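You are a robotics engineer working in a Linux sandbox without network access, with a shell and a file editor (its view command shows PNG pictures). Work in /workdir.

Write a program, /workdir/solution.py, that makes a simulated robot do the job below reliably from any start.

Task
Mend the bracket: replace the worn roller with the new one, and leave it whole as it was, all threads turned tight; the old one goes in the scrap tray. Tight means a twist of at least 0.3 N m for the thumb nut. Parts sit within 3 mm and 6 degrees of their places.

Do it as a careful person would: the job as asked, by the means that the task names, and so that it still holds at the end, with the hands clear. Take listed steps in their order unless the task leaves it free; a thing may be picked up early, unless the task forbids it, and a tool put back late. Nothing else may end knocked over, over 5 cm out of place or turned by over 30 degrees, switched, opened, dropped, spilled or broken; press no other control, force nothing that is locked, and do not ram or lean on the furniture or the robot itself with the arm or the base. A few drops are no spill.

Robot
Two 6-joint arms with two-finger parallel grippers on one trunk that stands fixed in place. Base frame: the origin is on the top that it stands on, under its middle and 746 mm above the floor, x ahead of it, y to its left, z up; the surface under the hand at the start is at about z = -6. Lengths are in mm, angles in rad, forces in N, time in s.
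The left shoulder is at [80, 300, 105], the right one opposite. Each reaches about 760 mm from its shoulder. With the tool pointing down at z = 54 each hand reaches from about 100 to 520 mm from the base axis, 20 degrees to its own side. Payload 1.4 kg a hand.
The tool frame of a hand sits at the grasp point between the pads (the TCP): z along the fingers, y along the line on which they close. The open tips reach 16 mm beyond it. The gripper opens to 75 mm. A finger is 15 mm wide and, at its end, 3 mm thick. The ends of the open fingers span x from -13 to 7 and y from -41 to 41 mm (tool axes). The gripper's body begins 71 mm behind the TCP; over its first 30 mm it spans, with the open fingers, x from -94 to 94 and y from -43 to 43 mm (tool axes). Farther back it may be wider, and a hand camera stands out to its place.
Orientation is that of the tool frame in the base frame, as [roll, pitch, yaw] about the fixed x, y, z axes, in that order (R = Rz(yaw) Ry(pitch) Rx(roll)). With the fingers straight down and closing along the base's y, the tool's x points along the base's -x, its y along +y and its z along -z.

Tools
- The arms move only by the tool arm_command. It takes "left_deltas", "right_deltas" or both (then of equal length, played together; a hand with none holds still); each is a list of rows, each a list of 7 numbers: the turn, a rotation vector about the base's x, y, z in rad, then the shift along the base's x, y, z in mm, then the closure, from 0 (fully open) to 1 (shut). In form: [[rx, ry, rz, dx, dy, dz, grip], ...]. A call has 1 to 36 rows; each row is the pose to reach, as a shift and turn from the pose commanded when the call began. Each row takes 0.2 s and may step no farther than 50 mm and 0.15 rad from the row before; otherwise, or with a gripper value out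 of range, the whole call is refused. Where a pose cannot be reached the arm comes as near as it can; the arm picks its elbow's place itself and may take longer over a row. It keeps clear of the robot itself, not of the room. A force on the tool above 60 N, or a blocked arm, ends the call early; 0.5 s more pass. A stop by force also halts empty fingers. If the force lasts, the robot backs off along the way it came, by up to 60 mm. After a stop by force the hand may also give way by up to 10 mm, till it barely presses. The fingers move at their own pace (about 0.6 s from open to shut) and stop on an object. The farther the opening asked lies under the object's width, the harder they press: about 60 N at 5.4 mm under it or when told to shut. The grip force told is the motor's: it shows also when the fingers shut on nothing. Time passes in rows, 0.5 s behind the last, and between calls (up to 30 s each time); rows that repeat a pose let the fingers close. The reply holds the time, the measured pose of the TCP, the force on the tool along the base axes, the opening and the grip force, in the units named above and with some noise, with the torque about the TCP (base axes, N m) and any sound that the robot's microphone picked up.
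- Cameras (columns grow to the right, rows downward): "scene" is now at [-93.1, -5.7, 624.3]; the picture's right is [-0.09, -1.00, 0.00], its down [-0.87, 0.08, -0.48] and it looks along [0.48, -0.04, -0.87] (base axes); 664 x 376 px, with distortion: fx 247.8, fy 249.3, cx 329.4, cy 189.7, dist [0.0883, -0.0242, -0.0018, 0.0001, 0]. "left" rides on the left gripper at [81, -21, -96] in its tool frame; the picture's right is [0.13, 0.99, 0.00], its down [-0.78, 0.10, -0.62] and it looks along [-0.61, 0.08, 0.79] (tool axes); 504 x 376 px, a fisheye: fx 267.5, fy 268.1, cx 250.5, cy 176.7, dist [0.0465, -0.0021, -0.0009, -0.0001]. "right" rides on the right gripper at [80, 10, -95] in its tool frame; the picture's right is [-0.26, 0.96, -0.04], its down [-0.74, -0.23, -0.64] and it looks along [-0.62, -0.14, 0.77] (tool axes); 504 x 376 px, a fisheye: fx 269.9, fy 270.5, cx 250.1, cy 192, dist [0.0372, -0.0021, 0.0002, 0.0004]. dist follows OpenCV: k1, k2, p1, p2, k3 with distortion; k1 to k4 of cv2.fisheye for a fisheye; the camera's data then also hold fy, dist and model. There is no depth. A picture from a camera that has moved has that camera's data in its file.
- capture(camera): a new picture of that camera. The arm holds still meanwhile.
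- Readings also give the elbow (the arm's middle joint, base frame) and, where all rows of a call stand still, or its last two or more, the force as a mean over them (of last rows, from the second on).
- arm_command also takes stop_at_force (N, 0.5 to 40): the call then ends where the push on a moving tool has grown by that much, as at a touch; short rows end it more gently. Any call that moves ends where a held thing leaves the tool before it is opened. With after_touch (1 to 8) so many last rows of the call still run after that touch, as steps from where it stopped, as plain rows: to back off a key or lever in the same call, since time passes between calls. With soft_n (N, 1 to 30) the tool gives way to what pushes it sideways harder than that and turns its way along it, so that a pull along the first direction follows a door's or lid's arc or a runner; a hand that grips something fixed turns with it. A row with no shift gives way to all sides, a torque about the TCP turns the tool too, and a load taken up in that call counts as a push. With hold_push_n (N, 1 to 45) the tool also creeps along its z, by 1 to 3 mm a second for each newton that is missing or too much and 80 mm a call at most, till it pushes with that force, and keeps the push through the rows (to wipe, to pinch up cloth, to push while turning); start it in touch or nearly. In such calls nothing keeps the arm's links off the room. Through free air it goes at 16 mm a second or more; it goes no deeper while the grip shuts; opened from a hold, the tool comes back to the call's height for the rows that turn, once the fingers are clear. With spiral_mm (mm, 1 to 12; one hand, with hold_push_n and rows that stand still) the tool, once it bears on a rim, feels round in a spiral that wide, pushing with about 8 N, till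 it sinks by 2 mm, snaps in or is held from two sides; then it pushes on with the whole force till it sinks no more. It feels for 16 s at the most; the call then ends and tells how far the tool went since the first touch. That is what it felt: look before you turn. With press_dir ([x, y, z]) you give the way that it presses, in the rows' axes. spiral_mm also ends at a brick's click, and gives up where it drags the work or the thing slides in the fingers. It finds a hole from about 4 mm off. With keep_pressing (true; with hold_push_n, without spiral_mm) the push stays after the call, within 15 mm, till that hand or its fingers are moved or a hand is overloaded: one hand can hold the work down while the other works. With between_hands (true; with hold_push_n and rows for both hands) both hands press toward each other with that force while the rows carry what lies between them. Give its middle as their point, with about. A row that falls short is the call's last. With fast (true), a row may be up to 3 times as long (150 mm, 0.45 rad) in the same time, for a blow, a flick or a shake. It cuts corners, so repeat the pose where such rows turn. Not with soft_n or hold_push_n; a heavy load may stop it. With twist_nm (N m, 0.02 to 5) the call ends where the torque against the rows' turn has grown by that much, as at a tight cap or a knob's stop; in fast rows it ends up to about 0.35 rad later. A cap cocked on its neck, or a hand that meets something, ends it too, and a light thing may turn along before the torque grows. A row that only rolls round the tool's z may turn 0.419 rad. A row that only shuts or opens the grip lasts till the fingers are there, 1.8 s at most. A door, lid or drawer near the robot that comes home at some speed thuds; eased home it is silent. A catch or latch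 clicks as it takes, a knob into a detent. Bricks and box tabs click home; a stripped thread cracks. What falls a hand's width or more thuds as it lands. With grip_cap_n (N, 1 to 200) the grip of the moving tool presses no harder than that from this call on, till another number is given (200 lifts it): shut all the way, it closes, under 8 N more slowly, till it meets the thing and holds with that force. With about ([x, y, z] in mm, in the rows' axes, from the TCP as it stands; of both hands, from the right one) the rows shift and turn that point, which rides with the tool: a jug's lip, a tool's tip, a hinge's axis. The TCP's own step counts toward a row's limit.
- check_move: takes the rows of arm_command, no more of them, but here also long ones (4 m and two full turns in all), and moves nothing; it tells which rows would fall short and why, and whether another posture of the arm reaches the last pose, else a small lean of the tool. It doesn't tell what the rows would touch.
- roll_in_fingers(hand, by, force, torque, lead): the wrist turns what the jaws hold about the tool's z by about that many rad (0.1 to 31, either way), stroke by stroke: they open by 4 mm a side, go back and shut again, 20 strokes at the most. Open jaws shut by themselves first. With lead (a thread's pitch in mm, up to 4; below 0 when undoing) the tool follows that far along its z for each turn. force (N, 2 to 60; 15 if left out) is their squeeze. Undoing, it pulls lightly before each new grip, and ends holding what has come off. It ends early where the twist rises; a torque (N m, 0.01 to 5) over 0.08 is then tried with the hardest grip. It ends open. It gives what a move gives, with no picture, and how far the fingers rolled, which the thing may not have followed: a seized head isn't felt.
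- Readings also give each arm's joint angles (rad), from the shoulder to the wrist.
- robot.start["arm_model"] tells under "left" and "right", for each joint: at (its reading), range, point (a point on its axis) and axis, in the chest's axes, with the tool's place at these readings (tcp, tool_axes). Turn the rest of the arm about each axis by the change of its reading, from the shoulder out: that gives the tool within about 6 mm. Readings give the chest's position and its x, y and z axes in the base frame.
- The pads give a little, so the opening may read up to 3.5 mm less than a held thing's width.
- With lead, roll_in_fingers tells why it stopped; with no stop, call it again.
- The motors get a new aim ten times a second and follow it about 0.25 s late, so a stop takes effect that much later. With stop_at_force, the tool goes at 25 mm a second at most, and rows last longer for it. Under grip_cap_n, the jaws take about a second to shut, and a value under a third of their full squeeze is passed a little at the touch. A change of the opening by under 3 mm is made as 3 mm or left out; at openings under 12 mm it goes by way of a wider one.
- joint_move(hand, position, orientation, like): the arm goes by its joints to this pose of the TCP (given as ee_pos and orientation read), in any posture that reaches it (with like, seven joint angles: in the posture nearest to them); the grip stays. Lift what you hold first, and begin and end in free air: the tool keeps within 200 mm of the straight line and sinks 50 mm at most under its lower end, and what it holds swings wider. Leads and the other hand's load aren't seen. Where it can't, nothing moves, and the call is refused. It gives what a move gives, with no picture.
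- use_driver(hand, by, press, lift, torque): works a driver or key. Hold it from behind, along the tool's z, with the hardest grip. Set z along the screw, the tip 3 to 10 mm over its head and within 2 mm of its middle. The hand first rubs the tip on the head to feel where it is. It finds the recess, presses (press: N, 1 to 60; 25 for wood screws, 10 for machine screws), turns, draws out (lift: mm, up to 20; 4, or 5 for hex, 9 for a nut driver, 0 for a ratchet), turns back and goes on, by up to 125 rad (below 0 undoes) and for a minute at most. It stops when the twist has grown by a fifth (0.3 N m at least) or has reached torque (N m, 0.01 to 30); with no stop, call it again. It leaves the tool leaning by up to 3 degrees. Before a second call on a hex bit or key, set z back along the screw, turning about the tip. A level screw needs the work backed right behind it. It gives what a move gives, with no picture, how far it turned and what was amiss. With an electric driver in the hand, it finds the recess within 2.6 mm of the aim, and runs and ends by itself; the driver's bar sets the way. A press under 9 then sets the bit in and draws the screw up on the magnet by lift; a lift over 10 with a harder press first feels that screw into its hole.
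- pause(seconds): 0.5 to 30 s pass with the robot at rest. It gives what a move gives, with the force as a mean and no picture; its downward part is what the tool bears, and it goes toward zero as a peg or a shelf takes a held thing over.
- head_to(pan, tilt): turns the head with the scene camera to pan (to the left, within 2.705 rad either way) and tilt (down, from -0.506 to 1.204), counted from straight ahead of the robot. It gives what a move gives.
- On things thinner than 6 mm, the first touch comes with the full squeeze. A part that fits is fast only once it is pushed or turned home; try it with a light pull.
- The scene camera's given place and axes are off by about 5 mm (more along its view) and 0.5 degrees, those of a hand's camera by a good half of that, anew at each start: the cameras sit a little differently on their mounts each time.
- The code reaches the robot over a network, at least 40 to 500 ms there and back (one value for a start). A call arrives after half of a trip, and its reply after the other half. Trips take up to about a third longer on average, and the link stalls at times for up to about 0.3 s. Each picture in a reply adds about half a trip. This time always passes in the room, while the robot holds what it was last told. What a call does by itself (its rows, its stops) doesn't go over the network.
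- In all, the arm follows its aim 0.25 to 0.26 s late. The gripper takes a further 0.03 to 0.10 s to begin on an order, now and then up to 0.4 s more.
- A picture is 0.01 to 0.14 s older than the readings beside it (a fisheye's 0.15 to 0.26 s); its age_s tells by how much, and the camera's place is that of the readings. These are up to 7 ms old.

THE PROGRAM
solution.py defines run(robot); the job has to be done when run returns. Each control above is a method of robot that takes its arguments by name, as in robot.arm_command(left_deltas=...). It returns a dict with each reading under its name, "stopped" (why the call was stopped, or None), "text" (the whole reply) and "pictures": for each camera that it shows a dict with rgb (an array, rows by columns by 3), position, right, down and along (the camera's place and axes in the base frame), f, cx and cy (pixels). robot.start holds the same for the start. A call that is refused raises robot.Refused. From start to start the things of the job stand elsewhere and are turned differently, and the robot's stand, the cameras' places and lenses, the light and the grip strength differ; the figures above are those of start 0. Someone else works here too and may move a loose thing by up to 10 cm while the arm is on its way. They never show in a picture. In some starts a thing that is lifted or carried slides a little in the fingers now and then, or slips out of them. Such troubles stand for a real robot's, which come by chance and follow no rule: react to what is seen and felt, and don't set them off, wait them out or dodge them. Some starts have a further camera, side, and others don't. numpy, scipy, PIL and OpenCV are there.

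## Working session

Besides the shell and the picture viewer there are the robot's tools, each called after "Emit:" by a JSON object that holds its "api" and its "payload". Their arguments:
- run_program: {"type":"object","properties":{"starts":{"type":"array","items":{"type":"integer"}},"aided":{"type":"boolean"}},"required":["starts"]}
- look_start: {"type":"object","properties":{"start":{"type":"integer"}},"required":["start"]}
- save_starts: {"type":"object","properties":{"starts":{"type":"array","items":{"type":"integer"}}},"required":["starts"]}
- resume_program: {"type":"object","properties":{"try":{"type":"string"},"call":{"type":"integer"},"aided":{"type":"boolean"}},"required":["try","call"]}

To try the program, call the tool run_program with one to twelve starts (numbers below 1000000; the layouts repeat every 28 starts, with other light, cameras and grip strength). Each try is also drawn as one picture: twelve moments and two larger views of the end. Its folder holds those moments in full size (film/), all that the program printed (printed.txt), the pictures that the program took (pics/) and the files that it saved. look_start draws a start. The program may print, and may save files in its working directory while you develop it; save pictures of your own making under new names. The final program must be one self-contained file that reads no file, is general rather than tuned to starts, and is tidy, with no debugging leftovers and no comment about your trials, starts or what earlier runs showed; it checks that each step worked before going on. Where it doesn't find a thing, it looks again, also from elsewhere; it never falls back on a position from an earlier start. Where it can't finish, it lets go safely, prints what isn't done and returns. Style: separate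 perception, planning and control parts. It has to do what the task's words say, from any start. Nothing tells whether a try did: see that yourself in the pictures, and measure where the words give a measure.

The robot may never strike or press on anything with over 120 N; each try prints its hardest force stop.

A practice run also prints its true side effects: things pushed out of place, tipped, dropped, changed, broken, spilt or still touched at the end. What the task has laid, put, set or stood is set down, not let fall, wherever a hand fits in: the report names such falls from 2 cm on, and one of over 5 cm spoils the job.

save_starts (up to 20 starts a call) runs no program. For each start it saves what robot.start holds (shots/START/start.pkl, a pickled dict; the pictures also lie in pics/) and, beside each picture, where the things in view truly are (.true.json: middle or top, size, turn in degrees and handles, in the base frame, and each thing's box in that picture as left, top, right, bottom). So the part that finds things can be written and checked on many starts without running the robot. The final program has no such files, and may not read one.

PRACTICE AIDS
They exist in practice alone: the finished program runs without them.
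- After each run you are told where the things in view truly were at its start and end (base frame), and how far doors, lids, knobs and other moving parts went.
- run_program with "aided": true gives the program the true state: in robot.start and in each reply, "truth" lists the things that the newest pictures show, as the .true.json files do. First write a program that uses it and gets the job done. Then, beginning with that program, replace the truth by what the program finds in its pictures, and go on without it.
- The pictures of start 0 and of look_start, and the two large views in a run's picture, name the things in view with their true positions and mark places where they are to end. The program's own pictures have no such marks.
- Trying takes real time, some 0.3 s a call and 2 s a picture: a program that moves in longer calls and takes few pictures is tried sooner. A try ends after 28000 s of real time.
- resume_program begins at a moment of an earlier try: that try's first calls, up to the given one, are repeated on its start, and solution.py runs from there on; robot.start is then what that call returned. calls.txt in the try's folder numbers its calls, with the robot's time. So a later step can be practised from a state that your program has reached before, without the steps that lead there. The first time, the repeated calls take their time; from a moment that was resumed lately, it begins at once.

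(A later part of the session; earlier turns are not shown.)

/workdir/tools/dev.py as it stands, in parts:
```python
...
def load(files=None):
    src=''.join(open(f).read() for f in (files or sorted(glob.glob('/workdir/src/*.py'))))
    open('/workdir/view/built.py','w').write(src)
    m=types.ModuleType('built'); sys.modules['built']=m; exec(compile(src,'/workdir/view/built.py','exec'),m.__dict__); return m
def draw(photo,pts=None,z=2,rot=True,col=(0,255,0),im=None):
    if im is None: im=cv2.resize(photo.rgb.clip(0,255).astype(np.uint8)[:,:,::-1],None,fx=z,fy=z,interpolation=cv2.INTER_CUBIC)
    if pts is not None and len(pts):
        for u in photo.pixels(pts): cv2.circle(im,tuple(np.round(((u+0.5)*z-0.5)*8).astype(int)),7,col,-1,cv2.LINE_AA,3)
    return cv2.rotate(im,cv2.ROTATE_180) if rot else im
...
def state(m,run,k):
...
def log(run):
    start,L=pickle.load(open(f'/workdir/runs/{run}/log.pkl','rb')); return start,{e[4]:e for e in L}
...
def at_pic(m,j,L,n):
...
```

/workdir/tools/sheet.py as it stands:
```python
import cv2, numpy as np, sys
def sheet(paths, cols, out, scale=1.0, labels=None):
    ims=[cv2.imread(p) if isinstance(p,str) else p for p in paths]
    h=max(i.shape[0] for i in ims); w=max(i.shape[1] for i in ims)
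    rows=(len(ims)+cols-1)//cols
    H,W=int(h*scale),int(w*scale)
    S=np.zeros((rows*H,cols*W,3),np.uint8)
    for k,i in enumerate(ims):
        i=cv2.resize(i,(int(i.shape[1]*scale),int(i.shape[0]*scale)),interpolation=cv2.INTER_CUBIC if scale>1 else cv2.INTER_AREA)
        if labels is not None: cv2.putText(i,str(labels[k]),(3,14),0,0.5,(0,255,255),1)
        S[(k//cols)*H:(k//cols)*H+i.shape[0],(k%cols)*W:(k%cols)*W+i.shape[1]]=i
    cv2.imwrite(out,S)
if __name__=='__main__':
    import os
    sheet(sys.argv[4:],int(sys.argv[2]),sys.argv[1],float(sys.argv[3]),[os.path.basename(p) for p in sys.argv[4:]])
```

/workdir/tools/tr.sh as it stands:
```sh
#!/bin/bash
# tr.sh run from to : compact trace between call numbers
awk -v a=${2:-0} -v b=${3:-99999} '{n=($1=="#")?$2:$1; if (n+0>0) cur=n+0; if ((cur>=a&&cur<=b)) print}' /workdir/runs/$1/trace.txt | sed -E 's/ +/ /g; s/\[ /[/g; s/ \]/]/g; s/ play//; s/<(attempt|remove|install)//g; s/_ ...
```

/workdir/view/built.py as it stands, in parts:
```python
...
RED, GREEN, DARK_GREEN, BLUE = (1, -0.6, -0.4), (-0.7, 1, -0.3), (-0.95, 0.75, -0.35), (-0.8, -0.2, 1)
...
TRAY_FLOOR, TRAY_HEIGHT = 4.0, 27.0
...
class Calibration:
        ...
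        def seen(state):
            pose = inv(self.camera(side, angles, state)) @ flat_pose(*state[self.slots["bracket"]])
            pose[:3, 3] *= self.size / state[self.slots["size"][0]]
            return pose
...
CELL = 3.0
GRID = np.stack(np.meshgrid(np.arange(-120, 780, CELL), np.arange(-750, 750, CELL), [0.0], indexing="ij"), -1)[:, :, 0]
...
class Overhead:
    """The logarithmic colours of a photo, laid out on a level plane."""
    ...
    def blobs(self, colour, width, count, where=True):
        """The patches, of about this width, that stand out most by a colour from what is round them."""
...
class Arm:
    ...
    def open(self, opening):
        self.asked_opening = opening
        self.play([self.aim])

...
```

Emit:
{"api": "run_program", "payload": {"starts": [212,213,214,215,216,217,218,219,220,221,222,223]}}

```text
start 212: the program ran to its end; ended at 2346 s after 1220 calls; force stops 0; side effects: none; picture: runs/028_start212/film.png
truly, at the start (base frame, mm): bracket plate middle [333.0, -116.0, 48.0], turned -162.0 degrees; new roller middle [289.0, -514.0, 9.0], turned 162.0 degrees; roller middle [249.0, -142.0, 31.0], turned -162.0 degrees; nylon spacer middle [417.0, -89.0, 55.0], turned -162.0 degrees; axle brace middle [333.0, -116.0, 70.0], turned -162.0 degrees; idler arm middle [379.0, -101.0, 87.0], turned -162.0 degrees; damping bush middle [417.0, -89.0, 83.0], turned -162.0 degrees; retaining ring middle [417.0, -89.0, 46.0], turned -162.0 degrees; retaining ring middle [249.0, -142.0, 46.0], turned -162.0 degrees; thumb nut middle [417.0, -89.0, 96.0], turned -9.0 degrees; thumb nut middle [249.0, -142.0, 98.0], turned 73.0 degrees; worn roller middle [417.0, -89.0, 31.0], turned -162.0 degrees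; scrap top [469.0, 156.0, 1.0], turned -101.0 degrees; scrap tray middle [469.0, 156.0, 10.0], turned -101.0 degrees; leaflet middle [637.0, -321.0, 128.0], turned -90.0 degrees
truly, at the end (base frame, mm): bracket plate middle [334.0, -113.0, 48.0], turned -163.0 degrees; new roller middle [418.0, -87.0, 31.0], turned -123.0 degrees; roller middle [249.0, -140.0, 31.0], turned -163.0 degrees; nylon spacer middle [249.0, -140.0, 55.0], turned -162.0 degrees; axle brace middle [333.0, -114.0, 70.0], turned -163.0 degrees; idler arm middle [379.0, -100.0, 87.0], turned -162.0 degrees; damping bush middle [417.0, -88.0, 82.0], turned -164.0 degrees; damping bush middle [249.0, -140.0, 83.0], turned -4.0 degrees; retaining ring middle [418.0, -87.0, 46.0], turned -157.0 degrees; retaining ring middle [250.0, -140.0, 46.0], turned -163.0 degrees; thumb nut middle [418.0, -87.0, 96.0], turned 150.0 degrees; thumb nut middle [250.0, -140.0, 96.0], turned -63.0 degrees; worn roller middle [484.0, 151.0, 12.0], turned -66.0 degrees; scrap top [469.0, 157.0, 1.0], turned -101.0 degrees; scrap tray middle [469.0, 157.0, 10.0], turned -101.0 degrees; leaflet middle [637.0, -321.0, 128.0], turned -90.0 degrees
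DROP 3 bush [101. 101. 133.]
While trying to take off the bush: the bush slipped out of the fingers
DROP 7 retaining ring [-41.  10. 132.]
While trying to take off the retaining ring: the retaining ring slipped out of the fingers
DROP 14 bush [ 87.  53. 133.]
While trying to fit the bush: the bush slipped out of the fingers
DROP 16 thumb nut [109. 178. 148.]
While trying to fit the thumb nut: the thumb nut slipped out of the fingers
While trying to fit the thumb nut: a thumb nut doesn't get tight
While trying to fit the thumb nut: a thumb nut doesn't get tight
The roller is replaced and both thumb nuts are tight.
['== step 18 take the hands clear call 1219 t 2341.2 size 0.93']
real 4460 cpu 95

start 213: the program ran to its end; ended at 1666 s after 1123 calls; force stops 0; side effects: none; picture: runs/028_start213/film.png
truly, at the start (base frame, mm): bracket plate middle [254.0, -55.0, 45.0], turned -28.0 degrees; new roller middle [369.0, -222.0, 5.0], turned 61.0 degrees; roller middle [333.0, -97.0, 28.0], turned -28.0 degrees; nylon spacer middle [333.0, -97.0, 53.0], turned -28.0 degrees; axle brace middle [254.0, -55.0, 68.0], turned -28.0 degrees; idler arm middle [211.0, -33.0, 85.0], turned -28.0 degrees; damping bush middle [175.0, -14.0, 80.0], turned -28.0 degrees; damping bush middle [333.0, -97.0, 80.0], turned -28.0 degrees; retaining ring middle [175.0, -14.0, 43.0], turned -28.0 degrees; retaining ring middle [333.0, -97.0, 43.0], turned -28.0 degrees; thumb nut middle [175.0, -14.0, 95.0], turned 99.0 degrees; thumb nut middle [333.0, -97.0, 95.0], turned 23.0 degrees; worn roller middle [175.0, -14.0, 28.0], turned -28.0 degrees; scrap top [490.0, 247.0, -2.0], turned -82.0 degrees; scrap tray middle [490.0, 247.0, 7.0], turned -82.0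 degrees; leaflet middle [594.0, -79.0, 120.0], turned -94.0 degrees
truly, at the end (base frame, mm): bracket plate middle [257.0, -55.0, 45.0], turned -27.0 degrees; new roller middle [177.0, -14.0, 28.0], turned 116.0 degrees; roller middle [337.0, -95.0, 28.0], turned -27.0 degrees; nylon spacer middle [176.0, -14.0, 53.0], turned -17.0 degrees; nylon spacer middle [337.0, -95.0, 53.0], turned -27.0 degrees; axle brace middle [256.0, -55.0, 68.0], turned -27.0 degrees; idler arm middle [213.0, -33.0, 84.0], turned -25.0 degrees; damping bush middle [336.0, -94.0, 80.0], turned -56.0 degrees; retaining ring middle [177.0, -15.0, 43.0], turned -24.0 degrees; retaining ring middle [336.0, -95.0, 43.0], turned -27.0 degrees; thumb nut middle [177.0, -15.0, 94.0], turned -70.0 degrees; thumb nut middle [336.0, -95.0, 94.0], turned -139.0 degrees; worn roller middle [503.0, 256.0, 9.0], turned -16.0 degrees; scrap top [490.0, 247.0, -2.0], turned -82.0 degrees; scrap tray middle [490.0, 247.0, 7.0], turned -82.0 degrees; leaflet middle [594.0, -79.0, 120.0], turned -94.0 degrees
DROP 7 retaining ring [  74. -124.  162.]
While trying to take off the retaining ring: the retaining ring slipped out of the fingers
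DROP 11 spacer [ 50. -64. 134.]
While trying to fit the spacer: the spacer slipped out of the fingers
DROP 15 bush [  81. -104.  132.]
While trying to fit the bush: the bush slipped out of the fingers
DROP 16 thumb nut [ 143. -200.  159.]
While trying to fit the thumb nut: the thumb nut slipped out of the fingers
While trying to fit the thumb nut: the right arm falls short of its goal
The roller is replaced and both thumb nuts are tight.
['== step 18 take the hands clear call 1122 t 1661.7 size 0.94']
real 3137 cpu 88

start 214: the program ran to its end; ended at 2131 s after 1101 calls; force stops 0; side effects: none; picture: runs/028_start214/film.png
truly, at the start (base frame, mm): bracket plate middle [391.0, -235.0, 50.0], turned -61.0 degrees; new roller middle [692.0, -365.0, 8.0], turned -135.0 degrees; roller middle [437.0, -317.0, 32.0], turned -61.0 degrees; nylon spacer middle [344.0, -152.0, 58.0], turned -61.0 degrees; axle brace middle [391.0, -235.0, 74.0], turned -61.0 degrees; idler arm middle [365.0, -189.0, 92.0], turned -61.0 degrees; damping bush middle [344.0, -152.0, 87.0], turned -61.0 degrees; damping bush middle [437.0, -317.0, 87.0], turned -61.0 degrees; retaining ring middle [344.0, -152.0, 48.0], turned -61.0 degrees; retaining ring middle [437.0, -317.0, 48.0], turned -61.0 degrees; thumb nut middle [344.0, -152.0, 102.0], turned 57.0 degrees; thumb nut middle [437.0, -317.0, 103.0], turned -137.0 degrees; worn roller middle [344.0, -152.0, 32.0], turned -61.0 degrees; scrap top [235.0, 182.0, 0.0], turned -36.0 degrees; scrap tray middle [235.0, 182.0, 10.0], turned -36.0 degrees; leaflet middle [541.0, 32.0, 133.0], turned -33.0 degrees
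truly, at the end (base frame, mm): bracket plate middle [391.0, -234.0, 50.0], turned -61.0 degrees; new roller middle [345.0, -152.0, 32.0], turned -148.0 degrees; roller middle [437.0, -317.0, 32.0], turned -61.0 degrees; nylon spacer middle [257.0, -204.0, 6.0], turned 21.0 degrees; nylon spacer middle [437.0, -317.0, 58.0], turned -61.0 degrees; axle brace middle [297.0, -485.0, 5.0], turned 155.0 degrees; idler arm middle [256.0, -404.0, 13.0], turned 151.0 degrees; damping bush middle [271.0, -353.0, 0.0], turned -118.0 degrees; damping bush middle [343.0, -412.0, 0.0], turned -81.0 degrees; retaining ring middle [345.0, -152.0, 48.0], turned 25.0 degrees; retaining ring middle [437.0, -317.0, 48.0], turned -61.0 degrees; thumb nut middle [184.0, -260.0, 6.0], turned 117.0 degrees; thumb nut middle [331.0, -372.0, 6.0], turned 57.0 degrees; worn roller middle [241.0, 181.0, 12.0], turned 31.0 degrees; scrap top [235.0, 182.0, 0.0], turned -36.0 degrees; scrap tray middle [235.0, 182.0, 10.0], turned -36.0 degrees
ing to fit the spacer: the spacer can't be found
While trying to fit the spacer: the left arm was stopped in row 11 (left hand): the arm was blocked (forearm on something outside); the commanded pose is now the measured one
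While trying to fit the spacer: the left arm was stopped in row 10 (left hand): the arm was blocked (forearm on something outside); the commanded pose is now the measured one
While trying to fit the spacer: the left arm was stopped in row 11 (left hand): the arm was blocked (forearm on something outside); the commanded pose is now the measured one
While trying to fit the spacer: the left arm was stopped in row 11 (left hand): the arm was blocked (forearm on something outside); the commanded pose is now the measured one
Not done: fit the spacer; fit the axle brace; fit the idler arm; fit the bush; fit the bush; fit the thumb nut; fit the thumb nut; take the hands clear
['== step 14 take the hands clear call 1099 t 2127.3 size 1.00']
real 2989 cpu 451

start 215: the program ran to its end; ended at 1484 s after 750 calls; force stops 0; side effects: dr ring0 is still touched; picture: runs/028_start215/film.png
truly, at the start (base frame, mm): bracket plate middle [320.0, -123.0, 48.0], turned -80.0 degrees; new roller middle [404.0, -357.0, 8.0], turned -69.0 degrees; roller middle [336.0, -211.0, 31.0], turned -80.0 degrees; nylon spacer middle [304.0, -34.0, 56.0], turned -80.0 degrees; axle brace middle [320.0, -123.0, 71.0], turned -80.0 degrees; idler arm middle [311.0, -74.0, 88.0], turned -80.0 degrees; damping bush middle [304.0, -34.0, 83.0], turned -80.0 degrees; damping bush middle [336.0, -211.0, 83.0], turned -80.0 degrees; retaining ring middle [304.0, -34.0, 46.0], turned -80.0 degrees; retaining ring middle [336.0, -211.0, 46.0], turned -80.0 degrees; thumb nut middle [304.0, -34.0, 97.0], turned -80.0 degrees; thumb nut middle [336.0, -211.0, 97.0], turned -80.0 degrees; worn roller middle [304.0, -34.0, 31.0], turned -80.0 degrees; scrap top [483.0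, 239.0, 1.0], turned -99.0 degrees; scrap tray middle [483.0, 239.0, 10.0], turned -99.0 degrees; leaflet middle [662.0, -284.0, 126.0], turned -84.0 degrees
truly, at the end (base frame, mm): bracket plate middle [320.0, -122.0, 48.0], turned -80.0 degrees; new roller middle [305.0, -33.0, 31.0], turned 69.0 degrees; roller middle [337.0, -211.0, 31.0], turned -80.0 degrees; nylon spacer middle [232.0, -206.0, 2.0], turned -136.0 degrees; nylon spacer middle [337.0, -211.0, 56.0], turned -80.0 degrees; axle brace middle [314.0, -439.0, 5.0], turned 180.0 degrees; idler arm middle [228.0, -361.0, 13.0], turned 160.0 degrees; damping bush middle [254.0, -318.0, 1.0], turned 176.0 degrees; damping bush middle [338.0, -367.0, 1.0], turned -125.0 degrees; retaining ring middle [250.0, -302.0, 179.0], turned -110.0 degrees; retaining ring middle [337.0, -211.0, 46.0], turned -80.0 degrees; thumb nut middle [301.0, -317.0, 6.0], turned -19.0 degrees; thumb nut middle [363.0, -318.0, 6.0], turned 18.0 degrees; worn roller middle [499.0, 243.0, 12.0], turned 29.0 degrees; scrap top [483.0, 240.0, 1.0], turned -99.0 degrees; scrap tray middle [483.0, 240.0, 10.0], turned -99.0 degrees
here is no free place for the retaining ring
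Not done: fit the retaining ring; fit the spacer; fit the axle brace; fit the idler arm; fit the bush; fit the bush; fit the thumb nut; fit the thumb nut; take the hands clear
While trying to lay down what is held: there is no free place for the retaining ring
While trying to lay down what is held: there is no free place for the retaining ring
While trying to lay down what is held: there is no free place for the retaining ring
While trying to lay down what is held: there is no free place for the retaining ring
While trying to lay down what is held: there is no free place for the retaining ring
While trying to lay down what is held: there is no free place for the retaining ring
While trying to lay down what is held: there is no free place for the retaining ring
While trying to lay down what is held: there is no free place for the retaining ring
['== step 13 take the hands clear call 749 t 1448.0 size 0.938']
real 2325 cpu 207

start 216: the program ran to its end; ended at 1203 s after 795 calls; force stops 0; side effects: none; picture: runs/028_start216/film.png
truly, at the start (base frame, mm): bracket plate middle [416.0, -154.0, 50.0], turned -109.0 degrees; new roller middle [493.0, -460.0, 10.0], turned 112.0 degrees; roller middle [388.0, -237.0, 33.0], turned -109.0 degrees; axle brace middle [416.0, -154.0, 72.0], turned -109.0 degrees; idler arm middle [432.0, -108.0, 89.0], turned -109.0 degrees; damping bush middle [444.0, -70.0, 85.0], turned -109.0 degrees; damping bush middle [388.0, -237.0, 85.0], turned -109.0 degrees; retaining ring middle [444.0, -70.0, 48.0], turned -109.0 degrees; retaining ring middle [388.0, -237.0, 48.0], turned -109.0 degrees; thumb nut middle [444.0, -70.0, 98.0], turned -109.0 degrees; thumb nut middle [388.0, -237.0, 100.0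], turned 154.0 degrees; worn roller middle [444.0, -70.0, 33.0], turned -109.0 degrees; scrap top [519.0, 198.0, 3.0], turned -82.0 degrees; scrap tray middle [519.0, 198.0, 14.0], turned -82.0 degrees; leaflet middle [679.0, -181.0, 136.0], turned -90.0 degrees
truly, at the end (base frame, mm): bracket plate middle [416.0, -153.0, 50.0], turned -109.0 degrees; new roller middle [493.0, -460.0, 10.0], turned 112.0 degrees; roller middle [388.0, -237.0, 33.0], turned -109.0 degrees; nylon spacer middle [250.0, -392.0, 5.0], turned -168.0 degrees; nylon spacer middle [388.0, -237.0, 57.0], turned -109.0 degrees; axle brace middle [264.0, -235.0, 8.0], turned -119.0 degrees; idler arm middle [328.0, -420.0, 15.0], turned -174.0 degrees; damping bush middle [275.0, -320.0, 3.0], turned -162.0 degrees; damping bush middle [299.0, -368.0, 3.0], turned -136.0 degrees; retaining ring middle [309.0, -475.0, 3.0], turned 105.0 degrees; retaining ring middle [388.0, -237.0, 48.0], turned -109.0 degrees; thumb nut middle [324.0, -320.0, 8.0], turned 16.0 degrees; thumb nut middle [358.0, -358.0, 8.0], turned -123.0 degrees; worn roller middle [278.0, 87.0, 10.0], turned -29.0 degrees; scrap top [519.0, 198.0, 3.0], turned -82.0 degrees; scrap tray middle [519.0, 198.0, 14.0], turned -82.0 degrees
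35.]
While trying to take off the bush: the bush slipped out of the fingers
While trying to scrap the worn roller: the scrap tray isn't where it was seen
While trying to scrap the worn roller: the scrap tray isn't where it was seen
While trying to scrap the worn roller: the scrap tray isn't where it was seen
While trying to scrap the worn roller: the scrap tray isn't where it was seen
While trying to scrap the worn roller: the scrap tray isn't where it was seen
While trying to scrap the worn roller: the scrap tray isn't where it was seen
While trying to scrap the worn roller: the scrap tray isn't where it was seen
While trying to scrap the worn roller: the scrap tray isn't where it was seen
Not done: scrap the worn roller; fit the new roller; fit the retaining ring; fit the spacer; fit the axle brace; fit the idler arm; fit the bush; fit the bush; fit the thumb nut; fit the thumb nut; ta
['== step 11 take the hands clear call 793 t 1197.9 size 0.937']
real 2388 cpu 67

start 217: the program ran to its end; ended at 2215 s after 1434 calls; force stops 0; side effects: none; picture: runs/028_start217/film.png
truly, at the start (base frame, mm): bracket plate middle [375.0, -153.0, 49.0], turned -121.0 degrees; new roller middle [144.0, -389.0, 8.0], turned 128.0 degrees; roller middle [329.0, -230.0, 31.0], turned -121.0 degrees; axle brace middle [375.0, -153.0, 71.0], turned -121.0 degrees; idler arm middle [400.0, -111.0, 88.0], turned -121.0 degrees; damping bush middle [420.0, -76.0, 83.0], turned -121.0 degrees; damping bush middle [329.0, -230.0, 84.0], turned -121.0 degrees; retaining ring middle [420.0, -76.0, 47.0], turned -121.0 degrees; retaining ring middle [329.0, -230.0, 47.0], turned -121.0 degrees; thumb nut middle [420.0, -76.0, 97.0], turned -121.0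 degrees; thumb nut middle [329.0, -230.0, 99.0], turned 6.0 degrees; worn roller middle [420.0, -76.0, 31.0], turned -121.0 degrees; scrap top [497.0, 273.0, 1.0], turned -84.0 degrees; scrap tray middle [497.0, 273.0, 11.0], turned -84.0 degrees; leaflet middle [641.0, -82.0, 129.0], turned -101.0 degrees; drum belt box middle [538.0, -596.0, 26.0], turned -142.0 degrees
truly, at the end (base frame, mm): bracket plate middle [375.0, -153.0, 49.0], turned -121.0 degrees; new roller middle [420.0, -77.0, 31.0], turned 99.0 degrees; roller middle [329.0, -230.0, 31.0], turned -121.0 degrees; nylon spacer middle [329.0, -230.0, 56.0], turned -121.0 degrees; axle brace middle [375.0, -154.0, 71.0], turned -121.0 degrees; idler arm middle [399.0, -112.0, 88.0], turned -121.0 degrees; damping bush middle [339.0, -127.0, 16.0], turned -138.0 degrees; damping bush middle [329.0, -231.0, 84.0], turned -147.0 degrees; retaining ring middle [420.0, -76.0, 47.0], turned -18.0 degrees; retaining ring middle [329.0, -230.0, 47.0], turned -121.0 degrees; thumb nut middle [346.0, -344.0, 7.0], turned -112.0 degrees; thumb nut middle [285.0, -320.0, 7.0], turned -82.0 degrees; worn roller middle [516.0, 274.0, 12.0], turned -17.0 degrees; scrap top [497.0, 273.0, 1.0], turned -84.0 degrees; scrap tray middle [497.0, 273.0, 11.0], turned -84.0 degrees; drum belt box middle [538.0, -596.0, 26.0], turned -142.0 degrees
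DROP 6 spacer [ 30. -63. 136.]
While trying to take off the spacer: the spacer slipped out of the fingers
DROP 10 retaining ring [ 78. -96. 133.]
While trying to fit the retaining ring: the retaining ring slipped out of the fingers
DROP 14 bush [176.  66. 132.]
While trying to fit the bush: the bush slipped out of the fingers
DROP 15 bush [-41. -25. 133.]
While trying to fit the bush: the bush slipped out of the fingers
While trying to fit the bush: the bush can't be found
While trying to fit the bush: the bush can't be found
While trying to fit the bush: the bush can't be found
While trying to fit the bush: the bush can't be found
While trying to fit the bush: the bush can't be found
While trying to fit the bush: the bush can't be found
While trying to fit the bush: the bush can't be found
Not done: fit the bush; fit the thumb nut; fit the thumb nut; take the hands clear
['== step 18 take the hands clear call 1433 t 2210.1 size 0.94']
real 2755 cpu 245

start 218: the program ran to its end; ended at 1354 s after 687 calls; force stops 0; side effects: dr ring0 is still touched; picture: runs/028_start218/film.png
truly, at the start (base frame, mm): bracket plate middle [339.0, -129.0, 47.0], turned -44.0 degrees; new roller middle [684.0, -276.0, 5.0], turned 130.0 degrees; roller middle [407.0, -194.0, 29.0], turned -44.0 degrees; nylon spacer middle [407.0, -194.0, 55.0], turned -44.0 degrees; axle brace middle [339.0, -129.0, 71.0], turned -44.0 degrees; idler arm middle [302.0, -93.0, 89.0], turned -44.0 degrees; damping bush middle [407.0, -194.0, 84.0], turned -44.0 degrees; retaining ring middle [272.0, -64.0, 45.0], turned -44.0 degrees; retaining ring middle [407.0, -194.0, 45.0], turned -44.0 degrees; thumb nut middle [272.0, -64.0, 99.0], turned 61.0 degrees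; thumb nut middle [407.0, -194.0, 99.0], turned -44.0 degrees; worn roller middle [272.0, -64.0, 29.0], turned -44.0 degrees; scrap top [285.0, 239.0, -3.0], turned -58.0 degrees; scrap tray middle [285.0, 239.0, 7.0], turned -58.0 degrees; leaflet middle [571.0, 16.0, 131.0], turned -59.0 degrees
truly, at the end (base frame, mm): bracket plate middle [339.0, -129.0, 47.0], turned -44.0 degrees; new roller middle [272.0, -64.0, 29.0], turned -153.0 degrees; roller middle [407.0, -194.0, 29.0], turned -44.0 degrees; nylon spacer middle [299.0, -245.0, -1.0], turned -79.0 degrees; nylon spacer middle [407.0, -194.0, 55.0], turned -44.0 degrees; axle brace middle [336.0, -413.0, 2.0], turned -160.0 degrees; idler arm middle [269.0, -369.0, 10.0], turned -168.0 degrees; damping bush middle [251.0, -318.0, -2.0], turned -80.0 degrees; damping bush middle [359.0, -330.0, -2.0], turned 170.0 degrees; retaining ring middle [245.0, -299.0, 173.0], turned -7.0 degrees; retaining ring middle [407.0, -194.0, 45.0], turned -44.0 degrees; thumb nut middle [346.0, -282.0, 3.0], turned 134.0 degrees; thumb nut middle [297.0, -306.0, 3.0], turned 54.0 degrees; worn roller middle [290.0, 240.0, 9.0], turned 40.0 degrees; scrap top [285.0, 239.0, -3.0], turned -58.0 degrees; scrap tray middle [285.0, 239.0, 7.0], turned -58.0 degrees
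here is no free place for the retaining ring
Not done: fit the retaining ring; fit the spacer; fit the axle brace; fit the idler arm; fit the bush; fit the bush; fit the thumb nut; fit the thumb nut; take the hands clear
While trying to lay down what is held: there is no free place for the retaining ring
While trying to lay down what is held: there is no free place for the retaining ring
While trying to lay down what is held: there is no free place for the retaining ring
While trying to lay down what is held: there is no free place for the retaining ring
While trying to lay down what is held: there is no free place for the retaining ring
While trying to lay down what is held: there is no free place for the retaining ring
While trying to lay down what is held: there is no free place for the retaining ring
While trying to lay down what is held: there is no free place for the retaining ring
['== step 13 take the hands clear call 686 t 1319.4 size 0.988']
real 2274 cpu 177

start 219: the program ran to its end; ended at 1708 s after 997 calls; force stops 0; side effects: dr worn was dropped, not set down; picture: runs/028_start219/film.png
truly, at the start (base frame, mm): bracket plate middle [415.0, 70.0, 50.0], turned -110.0 degrees; new roller middle [554.0, -207.0, 9.0], turned -25.0 degrees; roller middle [382.0, -16.0, 32.0], turned -110.0 degrees; nylon spacer middle [447.0, 157.0, 58.0], turned -110.0 degrees; axle brace middle [415.0, 70.0, 73.0], turned -110.0 degrees; idler arm middle [432.0, 118.0, 90.0], turned -110.0 degrees; damping bush middle [447.0, 157.0, 86.0], turned -110.0 degrees; damping bush middle [382.0, -16.0, 86.0], turned -110.0 degrees; retaining ring middle [447.0, 157.0, 48.0], turned -110.0 degrees; retaining ring middle [382.0, -16.0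, 48.0], turned -110.0 degrees; thumb nut middle [447.0, 157.0, 100.0], turned -110.0 degrees; thumb nut middle [382.0, -16.0, 103.0], turned -73.0 degrees; worn roller middle [447.0, 157.0, 32.0], turned -110.0 degrees; scrap top [426.0, 345.0, 1.0], turned -80.0 degrees; scrap tray middle [426.0, 345.0, 11.0], turned -80.0 degrees; leaflet middle [749.0, -103.0, 121.0], turned -82.0 degrees
truly, at the end (base frame, mm): bracket plate middle [415.0, 70.0, 50.0], turned -110.0 degrees; new roller middle [281.0, 503.0, 9.0], turned 162.0 degrees; roller middle [383.0, -16.0, 32.0], turned -110.0 degrees; nylon spacer middle [280.0, 273.0, 3.0], turned -95.0 degrees; nylon spacer middle [383.0, -17.0, 58.0], turned -110.0 degrees; axle brace middle [328.0, 429.0, 6.0], turned 177.0 degrees; idler arm middle [241.0, 349.0, 14.0], turned -150.0 degrees; damping bush middle [293.0, 321.0, 2.0], turned -114.0 degrees; damping bush middle [330.0, 357.0, 2.0], turned -70.0 degrees; retaining ring middle [306.0, 213.0, 1.0], turned -154.0 degrees; retaining ring middle [383.0, -16.0, 48.0], turned -110.0 degrees; thumb nut middle [329.0, 286.0, 7.0], turned -30.0 degrees; thumb nut middle [354.0, 238.0, 7.0], turned 68.0 degrees; worn roller middle [447.0, 156.0, 32.0], turned -121.0 degrees; scrap top [426.0, 345.0, 1.0], turned -80.0 degrees; scrap tray middle [426.0, 345.0, 11.0], turned -80.0 degrees
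out of the fingers
DROP 8 worn roller [-146.  -11.  143.]
While trying to scrap the worn roller: the worn roller slipped out of the fingers
While trying to fit the new roller: the new roller isn't where it was seen
While trying to fit the new roller: the new roller caught on its post
While trying to fit the new roller: the new roller caught on its post
While trying to fit the new roller: the new roller caught on its post
While trying to fit the new roller: the new roller caught on its post
While trying to fit the new roller: the new roller caught on its post
While trying to fit the new roller: the new roller caught on its post
While trying to fit the new roller: the new roller caught on its post
Not done: fit the new roller; fit the retaining ring; fit the spacer; fit the axle brace; fit the idler arm; fit the bush; fit the bush; fit the thumb nut; fit the thumb nut; take the hands clear
['== step 12 take the hands clear call 995 t 1702.5 size 0.967']
real 2832 cpu 181

start 220: the program ran to its end; ended at 1568 s after 1022 calls; force stops 0; side effects: none; picture: runs/028_start220/film.png
truly, at the start (base frame, mm): bracket plate middle [359.0, -154.0, 47.0], turned -78.0 degrees; new roller middle [264.0, -501.0, 5.0], turned -161.0 degrees; roller middle [378.0, -246.0, 29.0], turned -78.0 degrees; axle brace middle [359.0, -154.0, 70.0], turned -78.0 degrees; idler arm middle [348.0, -105.0, 88.0], turned -78.0 degrees; damping bush middle [340.0, -63.0, 83.0], turned -78.0 degrees; damping bush middle [378.0, -246.0, 83.0], turned -78.0 degrees; retaining ring middle [340.0, -63.0, 45.0], turned -78.0 degrees; retaining ring middle [378.0, -246.0, 45.0], turned -78.0 degrees; thumb nut middle [340.0, -63.0, 99.0], turned 111.0 degrees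; thumb nut middle [378.0, -246.0, 99.0], turned 170.0 degrees; worn roller middle [340.0, -63.0, 29.0], turned -78.0 degrees; scrap top [541.0, 185.0, -3.0], turned -106.0 degrees; scrap tray middle [541.0, 185.0, 7.0], turned -106.0 degrees; leaflet middle [638.0, -336.0, 120.0], turned -108.0 degrees
truly, at the end (base frame, mm): bracket plate middle [360.0, -154.0, 47.0], turned -78.0 degrees; new roller middle [340.0, -63.0, 29.0], turned -76.0 degrees; roller middle [380.0, -245.0, 29.0], turned -77.0 degrees; nylon spacer middle [340.0, -63.0, 55.0], turned -89.0 degrees; nylon spacer middle [379.0, -245.0, 55.0], turned -78.0 degrees; axle brace middle [360.0, -153.0, 70.0], turned -78.0 degrees; idler arm middle [350.0, -104.0, 88.0], turned -78.0 degrees; damping bush middle [341.0, -62.0, 83.0], turned -115.0 degrees; damping bush middle [380.0, -245.0, 83.0], turned -58.0 degrees; retaining ring middle [340.0, -63.0, 45.0], turned 66.0 degrees; retaining ring middle [379.0, -245.0, 45.0], turned -78.0 degrees; thumb nut middle [340.0, -63.0, 97.0], turned 176.0 degrees; thumb nut middle [379.0, -245.0, 97.0], turned -137.0 degrees; worn roller middle [551.0, 186.0, 9.0], turned 5.0 degrees; scrap top [541.0, 185.0, -3.0], turned -106.0 degrees; scrap tray middle [541.0, 185.0, 7.0], turned -106.0 degrees
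DROP 1 thumb nut [107. -45. 154.]
While trying to take off the thumb nut: the thumb nut slipped out of the fingers
DROP 9 new roller [-34. -55. 143.]
While trying to fit the new roller: the new roller slipped out of the fingers
DROP 11 spacer [-70. -44. 133.]
While trying to fit the spacer: the spacer slipped out of the fingers
DROP 14 bush [ 92. -32. 133.]
While trying to fit the bush: the bush slipped out of the fingers
While trying to fit the bush: the bush slipped out of the fingers
The roller is replaced and both thumb nuts are tight.
['== step 18 take the hands clear call 1021 t 1564.5 size 0.97']
real 3055 cpu 73

start 221: the program ran to its end; ended at 1143 s after 730 calls; force stops 0; side effects: dr nut1 is still touched; picture: runs/028_start221/film.png
truly, at the start (base frame, mm): bracket plate middle [276.0, -200.0, 45.0], turned -79.0 degrees; new roller middle [384.0, -472.0, 4.0], turned 36.0 degrees; roller middle [294.0, -289.0, 27.0], turned -79.0 degrees; axle brace middle [276.0, -200.0, 67.0], turned -79.0 degrees; idler arm middle [267.0, -151.0, 85.0], turned -79.0 degrees; damping bush middle [259.0, -111.0, 80.0], turned -79.0 degrees; damping bush middle [294.0, -289.0, 80.0], turned -79.0 degrees; retaining ring middle [259.0, -111.0, 43.0], turned -79.0 degrees; retaining ring middle [294.0, -289.0, 43.0], turned -79.0 degrees; thumb nut middle [259.0, -111.0, 94.0], turned -79.0 degrees; thumb nut middle [294.0, -289.0, 95.0], turned -133.0 degrees; worn roller middle [259.0, -111.0, 27.0], turned -79.0 degrees; scrap top [532.0, 156.0, -3.0], turned -114.0 degrees; scrap tray middle [532.0, 156.0, 7.0], turned -114.0 degrees; leaflet middle [666.0, -280.0, 119.0], turned -98.0 degrees
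truly, at the end (base frame, mm): bracket plate middle [276.0, -200.0, 45.0], turned -79.0 degrees; new roller middle [259.0, -111.0, 27.0], turned 109.0 degrees; roller middle [294.0, -289.0, 27.0], turned -79.0 degrees; axle brace middle [277.0, -200.0, 67.0], turned -79.0 degrees; idler arm middle [267.0, -151.0, 85.0], turned -78.0 degrees; damping bush middle [258.0, -111.0, 80.0], turned -78.0 degrees; damping bush middle [293.0, -288.0, 80.0], turned -37.0 degrees; retaining ring middle [259.0, -111.0, 43.0], turned -64.0 degrees; retaining ring middle [294.0, -289.0, 43.0], turned -79.0 degrees; thumb nut middle [229.0, -390.0, 2.0], turned -50.0 degrees; thumb nut middle [251.0, -300.0, 177.0], turned 169.0 degrees; worn roller middle [543.0, 154.0, 8.0], turned 14.0 degrees; scrap top [532.0, 156.0, -3.0], turned -114.0 degrees; scrap tray middle [532.0, 156.0, 7.0], turned -114.0 degrees; leaflet middle [666.0, -280.0, 119.0], turned -98.0 degrees
here is no free place for the thumb nut
While trying to fit the thumb nut: there is no free place for the thumb nut
While trying to fit the thumb nut: there is no free place for the thumb nut
Not done: fit the thumb nut; fit the thumb nut; take the hands clear
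While trying to lay down what is held: there is no free place for the thumb nut
While trying to lay down what is held: there is no free place for the thumb nut
While trying to lay down what is held: there is no free place for the thumb nut
While trying to lay down what is held: there is no free place for the thumb nut
While trying to lay down what is held: there is no free place for the thumb nut
While trying to lay down what is held: there is no free place for the thumb nut
While trying to lay down what is held: there is no free place for the thumb nut
While trying to lay down what is held: there is no free place for the thumb nut
['== step 19 take the hands clear call 729 t 1108.3 size 0.954']
real 2135 cpu 275

start 222: the program ran to its end; ended at 1829 s after 1074 calls; force stops 0; side effects: none; picture: runs/028_start222/film.png
truly, at the start (base frame, mm): bracket plate middle [379.0, -214.0, 44.0], turned -73.0 degrees; new roller middle [457.0, -506.0, 2.0], turned 71.0 degrees; roller middle [406.0, -304.0, 26.0], turned -73.0 degrees; axle brace middle [378.0, -214.0, 67.0], turned -73.0 degrees; idler arm middle [363.0, -165.0, 85.0], turned -73.0 degrees; damping bush middle [351.0, -124.0, 81.0], turned -73.0 degrees; damping bush middle [406.0, -304.0, 81.0], turned -73.0 degrees; retaining ring middle [351.0, -124.0, 42.0], turned -73.0 degrees; retaining ring middle [406.0, -304.0, 42.0], turned -73.0 degrees; thumb nut middle [351.0, -124.0, 97.0], turned -113.0 degrees; thumb nut middle [406.0, -304.0, 95.0], turned 30.0 degrees; worn roller middle [351.0, -124.0, 26.0], turned -73.0 degrees; scrap top [430.0, 245.0, -6.0], turned -80.0 degrees; scrap tray middle [430.0, 245.0, 4.0], turned -80.0 degrees; leaflet middle [597.0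, -112.0, 119.0], turned -90.0 degrees
truly, at the end (base frame, mm): bracket plate middle [381.0, -212.0, 44.0], turned -73.0 degrees; new roller middle [354.0, -122.0, 26.0], turned 131.0 degrees; roller middle [408.0, -301.0, 26.0], turned -73.0 degrees; nylon spacer middle [354.0, -122.0, 52.0], turned -46.0 degrees; nylon spacer middle [408.0, -301.0, 52.0], turned -73.0 degrees; axle brace middle [381.0, -212.0, 67.0], turned -73.0 degrees; idler arm middle [366.0, -163.0, 85.0], turned -74.0 degrees; damping bush middle [355.0, -122.0, 81.0], turned -74.0 degrees; damping bush middle [409.0, -301.0, 81.0], turned -90.0 degrees; retaining ring middle [354.0, -122.0, 42.0], turned 61.0 degrees; retaining ring middle [408.0, -302.0, 42.0], turned -73.0 degrees; thumb nut middle [408.0, -302.0, 95.0], turned -92.0 degrees; thumb nut middle [354.0, -122.0, 95.0], turned -40.0 degrees; worn roller middle [437.0, 244.0, 6.0], turned 50.0 degrees; scrap top [430.0, 245.0, -6.0], turned -80.0 degrees; scrap tray middle [430.0, 245.0, 4.0], turned -80.0 degrees
DROP 6 spacer [-50. -25. 134.]
While trying to take off the spacer: the spacer slipped out of the fingers
DROP 8 worn roller [-83. -43. 142.]
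While trying to scrap the worn roller: the worn roller slipped out of the fingers
DROP 16 thumb nut [  84. -122.  160.]
While trying to fit the thumb nut: the thumb nut slipped out of the fingers
DROP 17 thumb nut [  64. -134.  170.]
While trying to fit the thumb nut: the thumb nut slipped out of the fingers
The roller is replaced and both thumb nuts are tight.
['== step 18 take the hands clear call 1073 t 1824.5 size 0.98']
real 3499 cpu 64

start 223: the program ran to its end; ended at 973 s after 509 calls; force stops 0; side effects: none; picture: runs/028_start223/film.png
truly, at the start (base frame, mm): bracket plate middle [414.0, -67.0, 43.0], turned -58.0 degrees; new roller middle [412.0, -454.0, 2.0], turned 32.0 degrees; roller middle [462.0, -145.0, 25.0], turned -58.0 degrees; nylon spacer middle [366.0, 11.0, 51.0], turned -58.0 degrees; nylon spacer middle [462.0, -145.0, 51.0], turned -58.0 degrees; axle brace middle [414.0, -67.0, 66.0], turned -58.0 degrees; idler arm middle [388.0, -24.0, 84.0], turned -58.0 degrees; damping bush middle [462.0, -145.0, 79.0], turned -58.0 degrees; retaining ring middle [366.0, 11.0, 41.0], turned -58.0 degrees; retaining ring middle [462.0, -145.0, 41.0], turned -58.0 degrees; thumb nut middle [366.0, 11.0, 94.0], turned 139.0 degrees; thumb nut middle [462.0, -145.0, 94.0], turned -148.0 degrees; worn roller middle [366.0, 11.0, 25.0], turned -58.0 degrees; scrap top [467.0, 175.0, -5.0], turned -70.0 degrees; scrap tray middle [467.0, 175.0, 5.0], turned -70.0 degrees; leaflet middle [713.0, -107.0, 130.0], turned -74.0 degrees
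truly, at the end (base frame, mm): bracket plate middle [414.0, -67.0, 43.0], turned -58.0 degrees; new roller middle [412.0, -454.0, 2.0], turned 32.0 degrees; roller middle [462.0, -145.0, 25.0], turned -58.0 degrees; nylon spacer middle [366.0, 11.0, 51.0], turned -58.0 degrees; axle brace middle [414.0, -67.0, 66.0], turned -58.0 degrees; idler arm middle [387.0, -24.0, 84.0], turned -58.0 degrees; damping bush middle [366.0, 11.0, 79.0], turned -58.0 degrees; damping bush middle [462.0, -145.0, 79.0], turned -58.0 degrees; retaining ring middle [366.0, 11.0, 41.0], turned -58.0 degrees; retaining ring middle [462.0, -145.0, 41.0], turned -58.0 degrees; thumb nut middle [180.0, -327.0, 5.0], turned -17.0 degrees; thumb nut middle [462.0, -145.0, 94.0], turned -148.0 degrees; worn roller middle [366.0, 11.0, 25.0], turned -58.0 degrees; scrap top [467.0, 175.0, -5.0], turned -70.0 degrees; scrap tray middle [467.0, 175.0, 5.0], turned -70.0 degrees
DROP 0 thumb nut [  73. -194.  165.]
While trying to take off the thumb nut: the thumb nut slipped out of the fingers
While trying to take off the thumb nut: the thumb nut is out of reach
While trying to take off the thumb nut: the thumb nut is out of reach
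While trying to take off the thumb nut: the thumb nut is out of reach
While trying to take off the thumb nut: the thumb nut is out of reach
While trying to take off the thumb nut: the thumb nut can't be found
While trying to take off the thumb nut: the thumb nut is out of reach
While trying to take off the thumb nut: the thumb nut is out of reach
Not done: take off the thumb nut; take off the thumb nut; take off the bush; take off the bush; take off the idler arm; take off the axle brace; take off the spacer; take off the retaining ring; scrap
['== step 3 take the hands clear call 509 t 972.5 size 0.9640 ']
real 1373 cpu 228
```

```bash
cd /workdir; cat tools/why.sh; tools/why.sh 028_start216 "scrap tray isn" 45 | cut -c1-150 | grep -v " match " | head -50; grep "== step [78]" runs/028_start216/trace.txt
```

```text
#!/bin/bash
# why.sh run pattern [calls before] [nth] : the trace before a trouble, without the fits
l=$(grep -n "$2" /workdir/runs/$1/trace.txt | grep -v '   #' | sed -n "${4:-1}p" | cut -d: -f1)
n=$(head -$l /workdir/runs/$1/trace.txt | awk '$1+0>0{n=$1} END{print n}')
/workdir/tools/tr.sh $1 $((n-${3:-8})) $n | grep -v 'fit<fits'
 652 [shut<grip<take_off] r tips [-94.7 -0.2 37.4] F [0.0, -0.5, -1.2] Tz 0.0 g 21.4 o 51.1
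 653 [move<draw_off<take_off] r tips [-95.3 -0.8 49.] F [-0.4, 0.0, -1.0] Tz 0.0 g 21.1 o 51.1 part [-95.6 -0.5 35.4]
 654 [move<draw_off<take_off] r tips [-94.7 -0.1 60.4] F [-0.3, 0.9, -0.9] Tz -0.02 g 21.0 o 51.1 part [-95. 0.2 46.8]
 655 [move<draw_off<take_off] r tips [-95.1 0. 71.3] F [-0.2, -0.3, -0.6] Tz 0.02 g 21.0 o 51.1 part [-95.4 0.3 57.7]
 656 [move<draw_off<take_off] r tips [-93.8 -1.3 82.9] F [-0.4, 0.0, -0.6] Tz 0.01 g 21.1 o 51.1 part [-94.1 -1.1 69.2]
 657 [move<draw_off<take_off] r tips [-95.1 -0.3 98.2] F [2.1, 0.3, -0.5] Tz 0.04 g 20.7 o 51.1 part [-95.5 0.1 84.6]
 658 [move<draw_off<take_off] r tips [-94.4 -1.1 113.5] F [-0.4, -1.0, -1.9] Tz 0.0 g 21.5 o 51.1 part [-94.8 -0.8 99.9]
 659 [move<draw_off<take_off] r tips [-94.6 -0.2 129.3] F [-0.5, -0.1, -0.8] Tz 0.01 g 21.6 o 51.1 part [-95. 0.1 115.7]
 661 [travel<_dropping<lay_aside] r tips [-53.4 -339.3 150.9] F [-0.1, 1.4, 0.7] Tz -0.03 g 21.4 o 51.1 part [-53.8 -339.3 137.3]
 663 [move<set_down<lay_aside] r tips [-52. -339.8 33.5] F [0.2, 0.1, 0.3] Tz 0.02 g 21.5 o 51.1 part [-52.5 -339.9 19.9]
 664 gauge True r tips [-52. -340. 33.5] F [0.2, 0.1, 0.3] Tz 0.02 g 21.5 o 51.1 part [-51. -340. 21.6]
 665 [move<set_down<lay_aside] r tips [-54. -339.9 20.4] F [-0.1, -0.8, -0.3] Tz 0.0 g 21.2 o 51.1 part [-53.1 -339.9 8.5]
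 666 [move<set_down<lay_aside] r tips [-54.4 -340.5 13.7] F [0.1, 0.7, 3.9] Tz 0.02 g 21.6 o 51.1 part [-53.6 -340.5 1.8]
 667 [move<set_down<lay_aside] r tips [-54.5 -340.7 13.8] F [0.6, -0.4, 0.3] Tz 0.0 g 20.8 o 51.1 part [-53.6 -340.7 1.9]
 668 [open<let_go<release] r tips [-55.5 -340.5 13.7] F [0.5, 0.2, 0.0] Tz 0.02 g 0.1 o 68.1
 669 [move<set_down<lay_aside] r tips [-53.9 -339.4 55.4] F [0.5, -0.9, -1.1] Tz 0.0 g 0.0 o 68.1
 670 spot worn roller True [119.6 -5.2 2.5]
 671 [move<travel<_dropping] r tips [-54.7 -339.6 136.6] F [-1.0, -0.9, -1.8] Tz -0.03 g 0.0 o 68.1
 672 [travel<_dropping<go_to_rest] r tips [200.4 -110.1 191.6] F [0.3, 0.1, -0.5] Tz 0.03 g 0.2 o 74.7
 674 [travel<_dropping<pick_up] l tips [-52.9 -340.2 93.1] F [0.8, -0.2, -0.2] Tz -0.02 g 0.1 o 75.1
 675 spot worn roller True [123. -4.8 -2.7]
 677 [move<travel<_dropping] l tips [-54.2 -341. 137.8] F [0.2, 1.7, 0.1] Tz -0.01 g 0.1 o 75.1
 678 [travel<_dropping<pick_up] l tips [-54.8 -337.9 86.9] F [-0.5, 0.2, 0.3] Tz 0.01 g 0.0 o 75.1
 679 spot worn roller True [123.3 -4.4 -3.1]
 680 [move<pick_up<fetch] l tips [-55.3 -337.8 31.] F [-0.1, 0.3, 0.2] Tz -0.01 g 0.0 o 69.9
 681 spot worn roller True [123.9 -4.1 -3.5]
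 682 [move<pick_up<fetch] l tips [-55.8 -337.4 29.8] F [-0.7, 0.9, -0.5] Tz 0.03 g 0.1 o 69.9
 683 [move<pick_up<fetch] l tips [-55.8 -336.9 10.7] F [-0.6, -0.3, 0.5] Tz -0.01 g 0.1 o 69.9
 684 [settle<grip<pick_up] l tips [-56.2 -336.8 10.8] F [0.1, 0.5, -0.1] Tz 0.01 g 0.1 o 69.9
 685 [shut<grip<pick_up] l tips [-57.8 -336.2 8.6] F [0.8, -0.3, 0.7] Tz 0.02 g 21.2 o 50.0
 686 [move<pick_up<fetch] l tips [-58.9 -336.4 26.7] F [-0.4, -1.6, -1.5] Tz 0.03 g 21.3 o 50.0 part [-58.3 -336.1 14.4]
 687 [travel<_dropping<lay_in_tray] l tips [-380.4 -20.3 149.4] F [-2.5, 1.0, -1.4] Tz 0.02 g 20.6 o 50.0 part [-380.7 -16.7 137.6]
 689 [travel<_dropping<go_to_rest] l tips [-407.3 -308.6 190.1] F [0.7, 0.4, -0.3] Tz 0.02 g 21.3 o 50.0 part [-407.9 -307. 177.9]
 691 [travel<_dropping<lay_in_tray] l tips [-381.2 -19.2 151.2] F [-1.2, 0.3, -0.8] Tz -0.02 g 20.3 o 50.0 part [-381.5 -15.6 139.4]
 693 [travel<_dropping<go_to_rest] l tips [-406.8 -308.4 190.6] F [-0.1, 0.6, 0.5] Tz 0.0 g 20.9 o 50.0 part [-407.4 -306.8 178.4]
 695 [travel<_dropping<lay_in_tray] l tips [-379.6 -19.4 150.] F [0.0, 0.4, -0.9] Tz 0.03 g 20.7 o 50.0 part [-379.9 -15.8 138.2]
 697 [travel<_dropping<go_to_rest] l tips [-405.9 -309.7 191.] F [0.5, -1.3, 0.7] Tz 0.02 g 21.5 o 50.0 part [-406.4 -308. 178.7]
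While trying to scrap the worn roller: the scrap tray isn't where it was seen
== step 7 take off the retaining ring call 601 t 874.6 size 0.9376 bracket [ 405.09 -149.69 -107.88]
== step 8 scrap the worn roller call 646 t 945.8 size 0.9378 bracket [ 406.14 -151.63 -108.37]
```

```bash
cd /workdir && cat > /tmp/t1.py <<'E'
import sys; sys.path.insert(0,'/workdir/tools')
from dev import *
m=load(); from built import *
import re,glob
ims=[];labels=[]
for f in sorted(glob.glob('/workdir/runs/02[278]*/trace.txt')):
    run=f.split('/')[-2]; T=open(f).read(); ns=[int(x)+1 for x in re.findall(r' (\d+) play \[(?:settle<)?travel<(?:_dropping<)?lay_in_tray',T)]
    if not ns: continue
    s,L=log(run); j=state(m,run,8); sc=j.scene
    for n in ns[:2]:
        while L[n][0]!='capture': n+=1
        ph=at_pic(m,j,L,n); ov=Overhead(ph,TRAY_HEIGHT/2); B=ov.blobs(RED,80,3)
        print(run,n,sc.tray[:2,3].round(),[(b.middle[:2].round(),round(b.width),round(b.length),round(float(b.strength),2)) for b in B[:1]], re.findall(r'scrap tray middle \[[^]]*\]',''))
        if '216' in run or '217' in run:
            ims.append(draw(ph,None,z=1)); labels.append(run)
            c=((sc.tray[:3,3]-GRID[0,0])[:2]/CELL).astype(int); im=((np.exp(ov.colours)-12)*ov.seen[...,None]).clip(0,255).astype(np.uint8)[c[0]-47:c[0]+47,c[1]-63:c[1]+63,::-1]
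            ims.append(cv2.resize(im[::-1,::-1],None,fx=4,fy=4,interpolation=cv2.INTER_NEAREST)); labels.append(run); break
sheet(ims,2,'/workdir/view/a.png',1.0,labels)
E
python /tmp/t1.py
```

```text
022_start112 446 [474. 184.] [(array([473., 180.]), 115, 130, 1.09)] []
022_start113 455 [518. 258.] [(array([513., 250.]), 120, 141, 0.95)] []
022_start115 426 [477. 200.] [(array([457., 194.]), 114, 142, 1.05)] []
022_start130 464 [259. 190.] [(array([237., 177.]), 106, 168, 0.75)] []
022_start130 468 [259. 190.] [(array([234., 180.]), 127, 145, 0.77)] []
022_start133 423 [508. 285.] [(array([509., 276.]), 122, 141, 0.85)] []
022_start163 569 [436. 332.] [(array([425., 350.]), 112, 143, 0.89)] []
022_start44 515 [471. 154.] [(array([480., 149.]), 118, 151, 1.18)] []
022_start45 406 [490. 251.] [(array([491., 249.]), 116, 143, 1.0)] []
022_start47 438 [485. 248.] [(array([499., 238.]), 100, 123, 1.15)] []
022_start47 438 [485. 248.] [(array([499., 238.]), 100, 123, 1.15)] []
022_start52 425 [547. 173.] [(array([557., 180.]), 127, 147, 0.83)] []
022_start53 444 [522. 165.] [(array([535., 164.]), 114, 151, 0.86)] []
022_start54 472 [420. 248.] [(array([424., 246.]), 126, 133, 0.89)] []
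027_start200 422 [461. 222.] [(array([465., 217.]), 114, 124, 0.98)] []
027_start201 504 [443. 305.] [(array([455., 343.]), 128, 146, 0.82)] []
027_start201 508 [443. 305.] [(array([454., 344.]), 128, 143, 0.81)] []
027_start202 420 [404. 277.] [(array([390., 275.]), 121, 145, 1.01)] []
027_start203 488 [507. 139.] [(array([503., 141.]), 120, 151, 0.82)] []
027_start204 411 [510. 276.] [(array([514., 273.]), 124, 127, 1.09)] []
027_start205 520 [500. 242.] [(array([504., 235.]), 121, 130, 0.94)] []
027_start206 487 [481. 299.] [(array([477., 285.]), 121, 144, 0.9)] []
027_start207 515 [426. 254.] [(array([420., 250.]), 116, 133, 0.92)] []
027_start208 431 [477. 158.] [(array([483., 153.]), 124, 133, 1.01)] []
027_start209 481 [545. 174.] [(array([549., 171.]), 127, 134, 1.23)] []
027_start210 452 [276. 217.] [(array([282., 206.]), 117, 129, 0.97)] []
027_start211 719 [402. 258.] [(array([405., 255.]), 122, 132, 1.16)] []
028_start212 528 [467. 140.] [(array([486., 144.]), 118, 141, 1.01)] []
028_start213 453 [494. 243.] [(array([501., 251.]), 117, 129, 0.91)] []
028_start214 546 [231. 179.] [(array([232., 180.]), 128, 146, 0.99)] []
028_start215 447 [491. 231.] [(array([490., 236.]), 114, 134, 0.94)] []
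028_start216 688 [498. 192.] [(array([529., 191.]), 121, 151, 0.81)] []
028_start217 450 [465. 276.] [(array([509., 272.]), 124, 144, 0.98)] []
028_start218 525 [285. 234.] [(array([288., 240.]), 108, 135, 0.99)] []
028_start220 435 [550. 175.] [(array([553., 185.]), 126, 131, 0.8)] []
028_start221 469 [541. 161.] [(array([543., 154.]), 119, 149, 1.04)] []
028_start222 493 [432. 246.] [(array([426., 246.]), 126, 132, 0.86)] []
```

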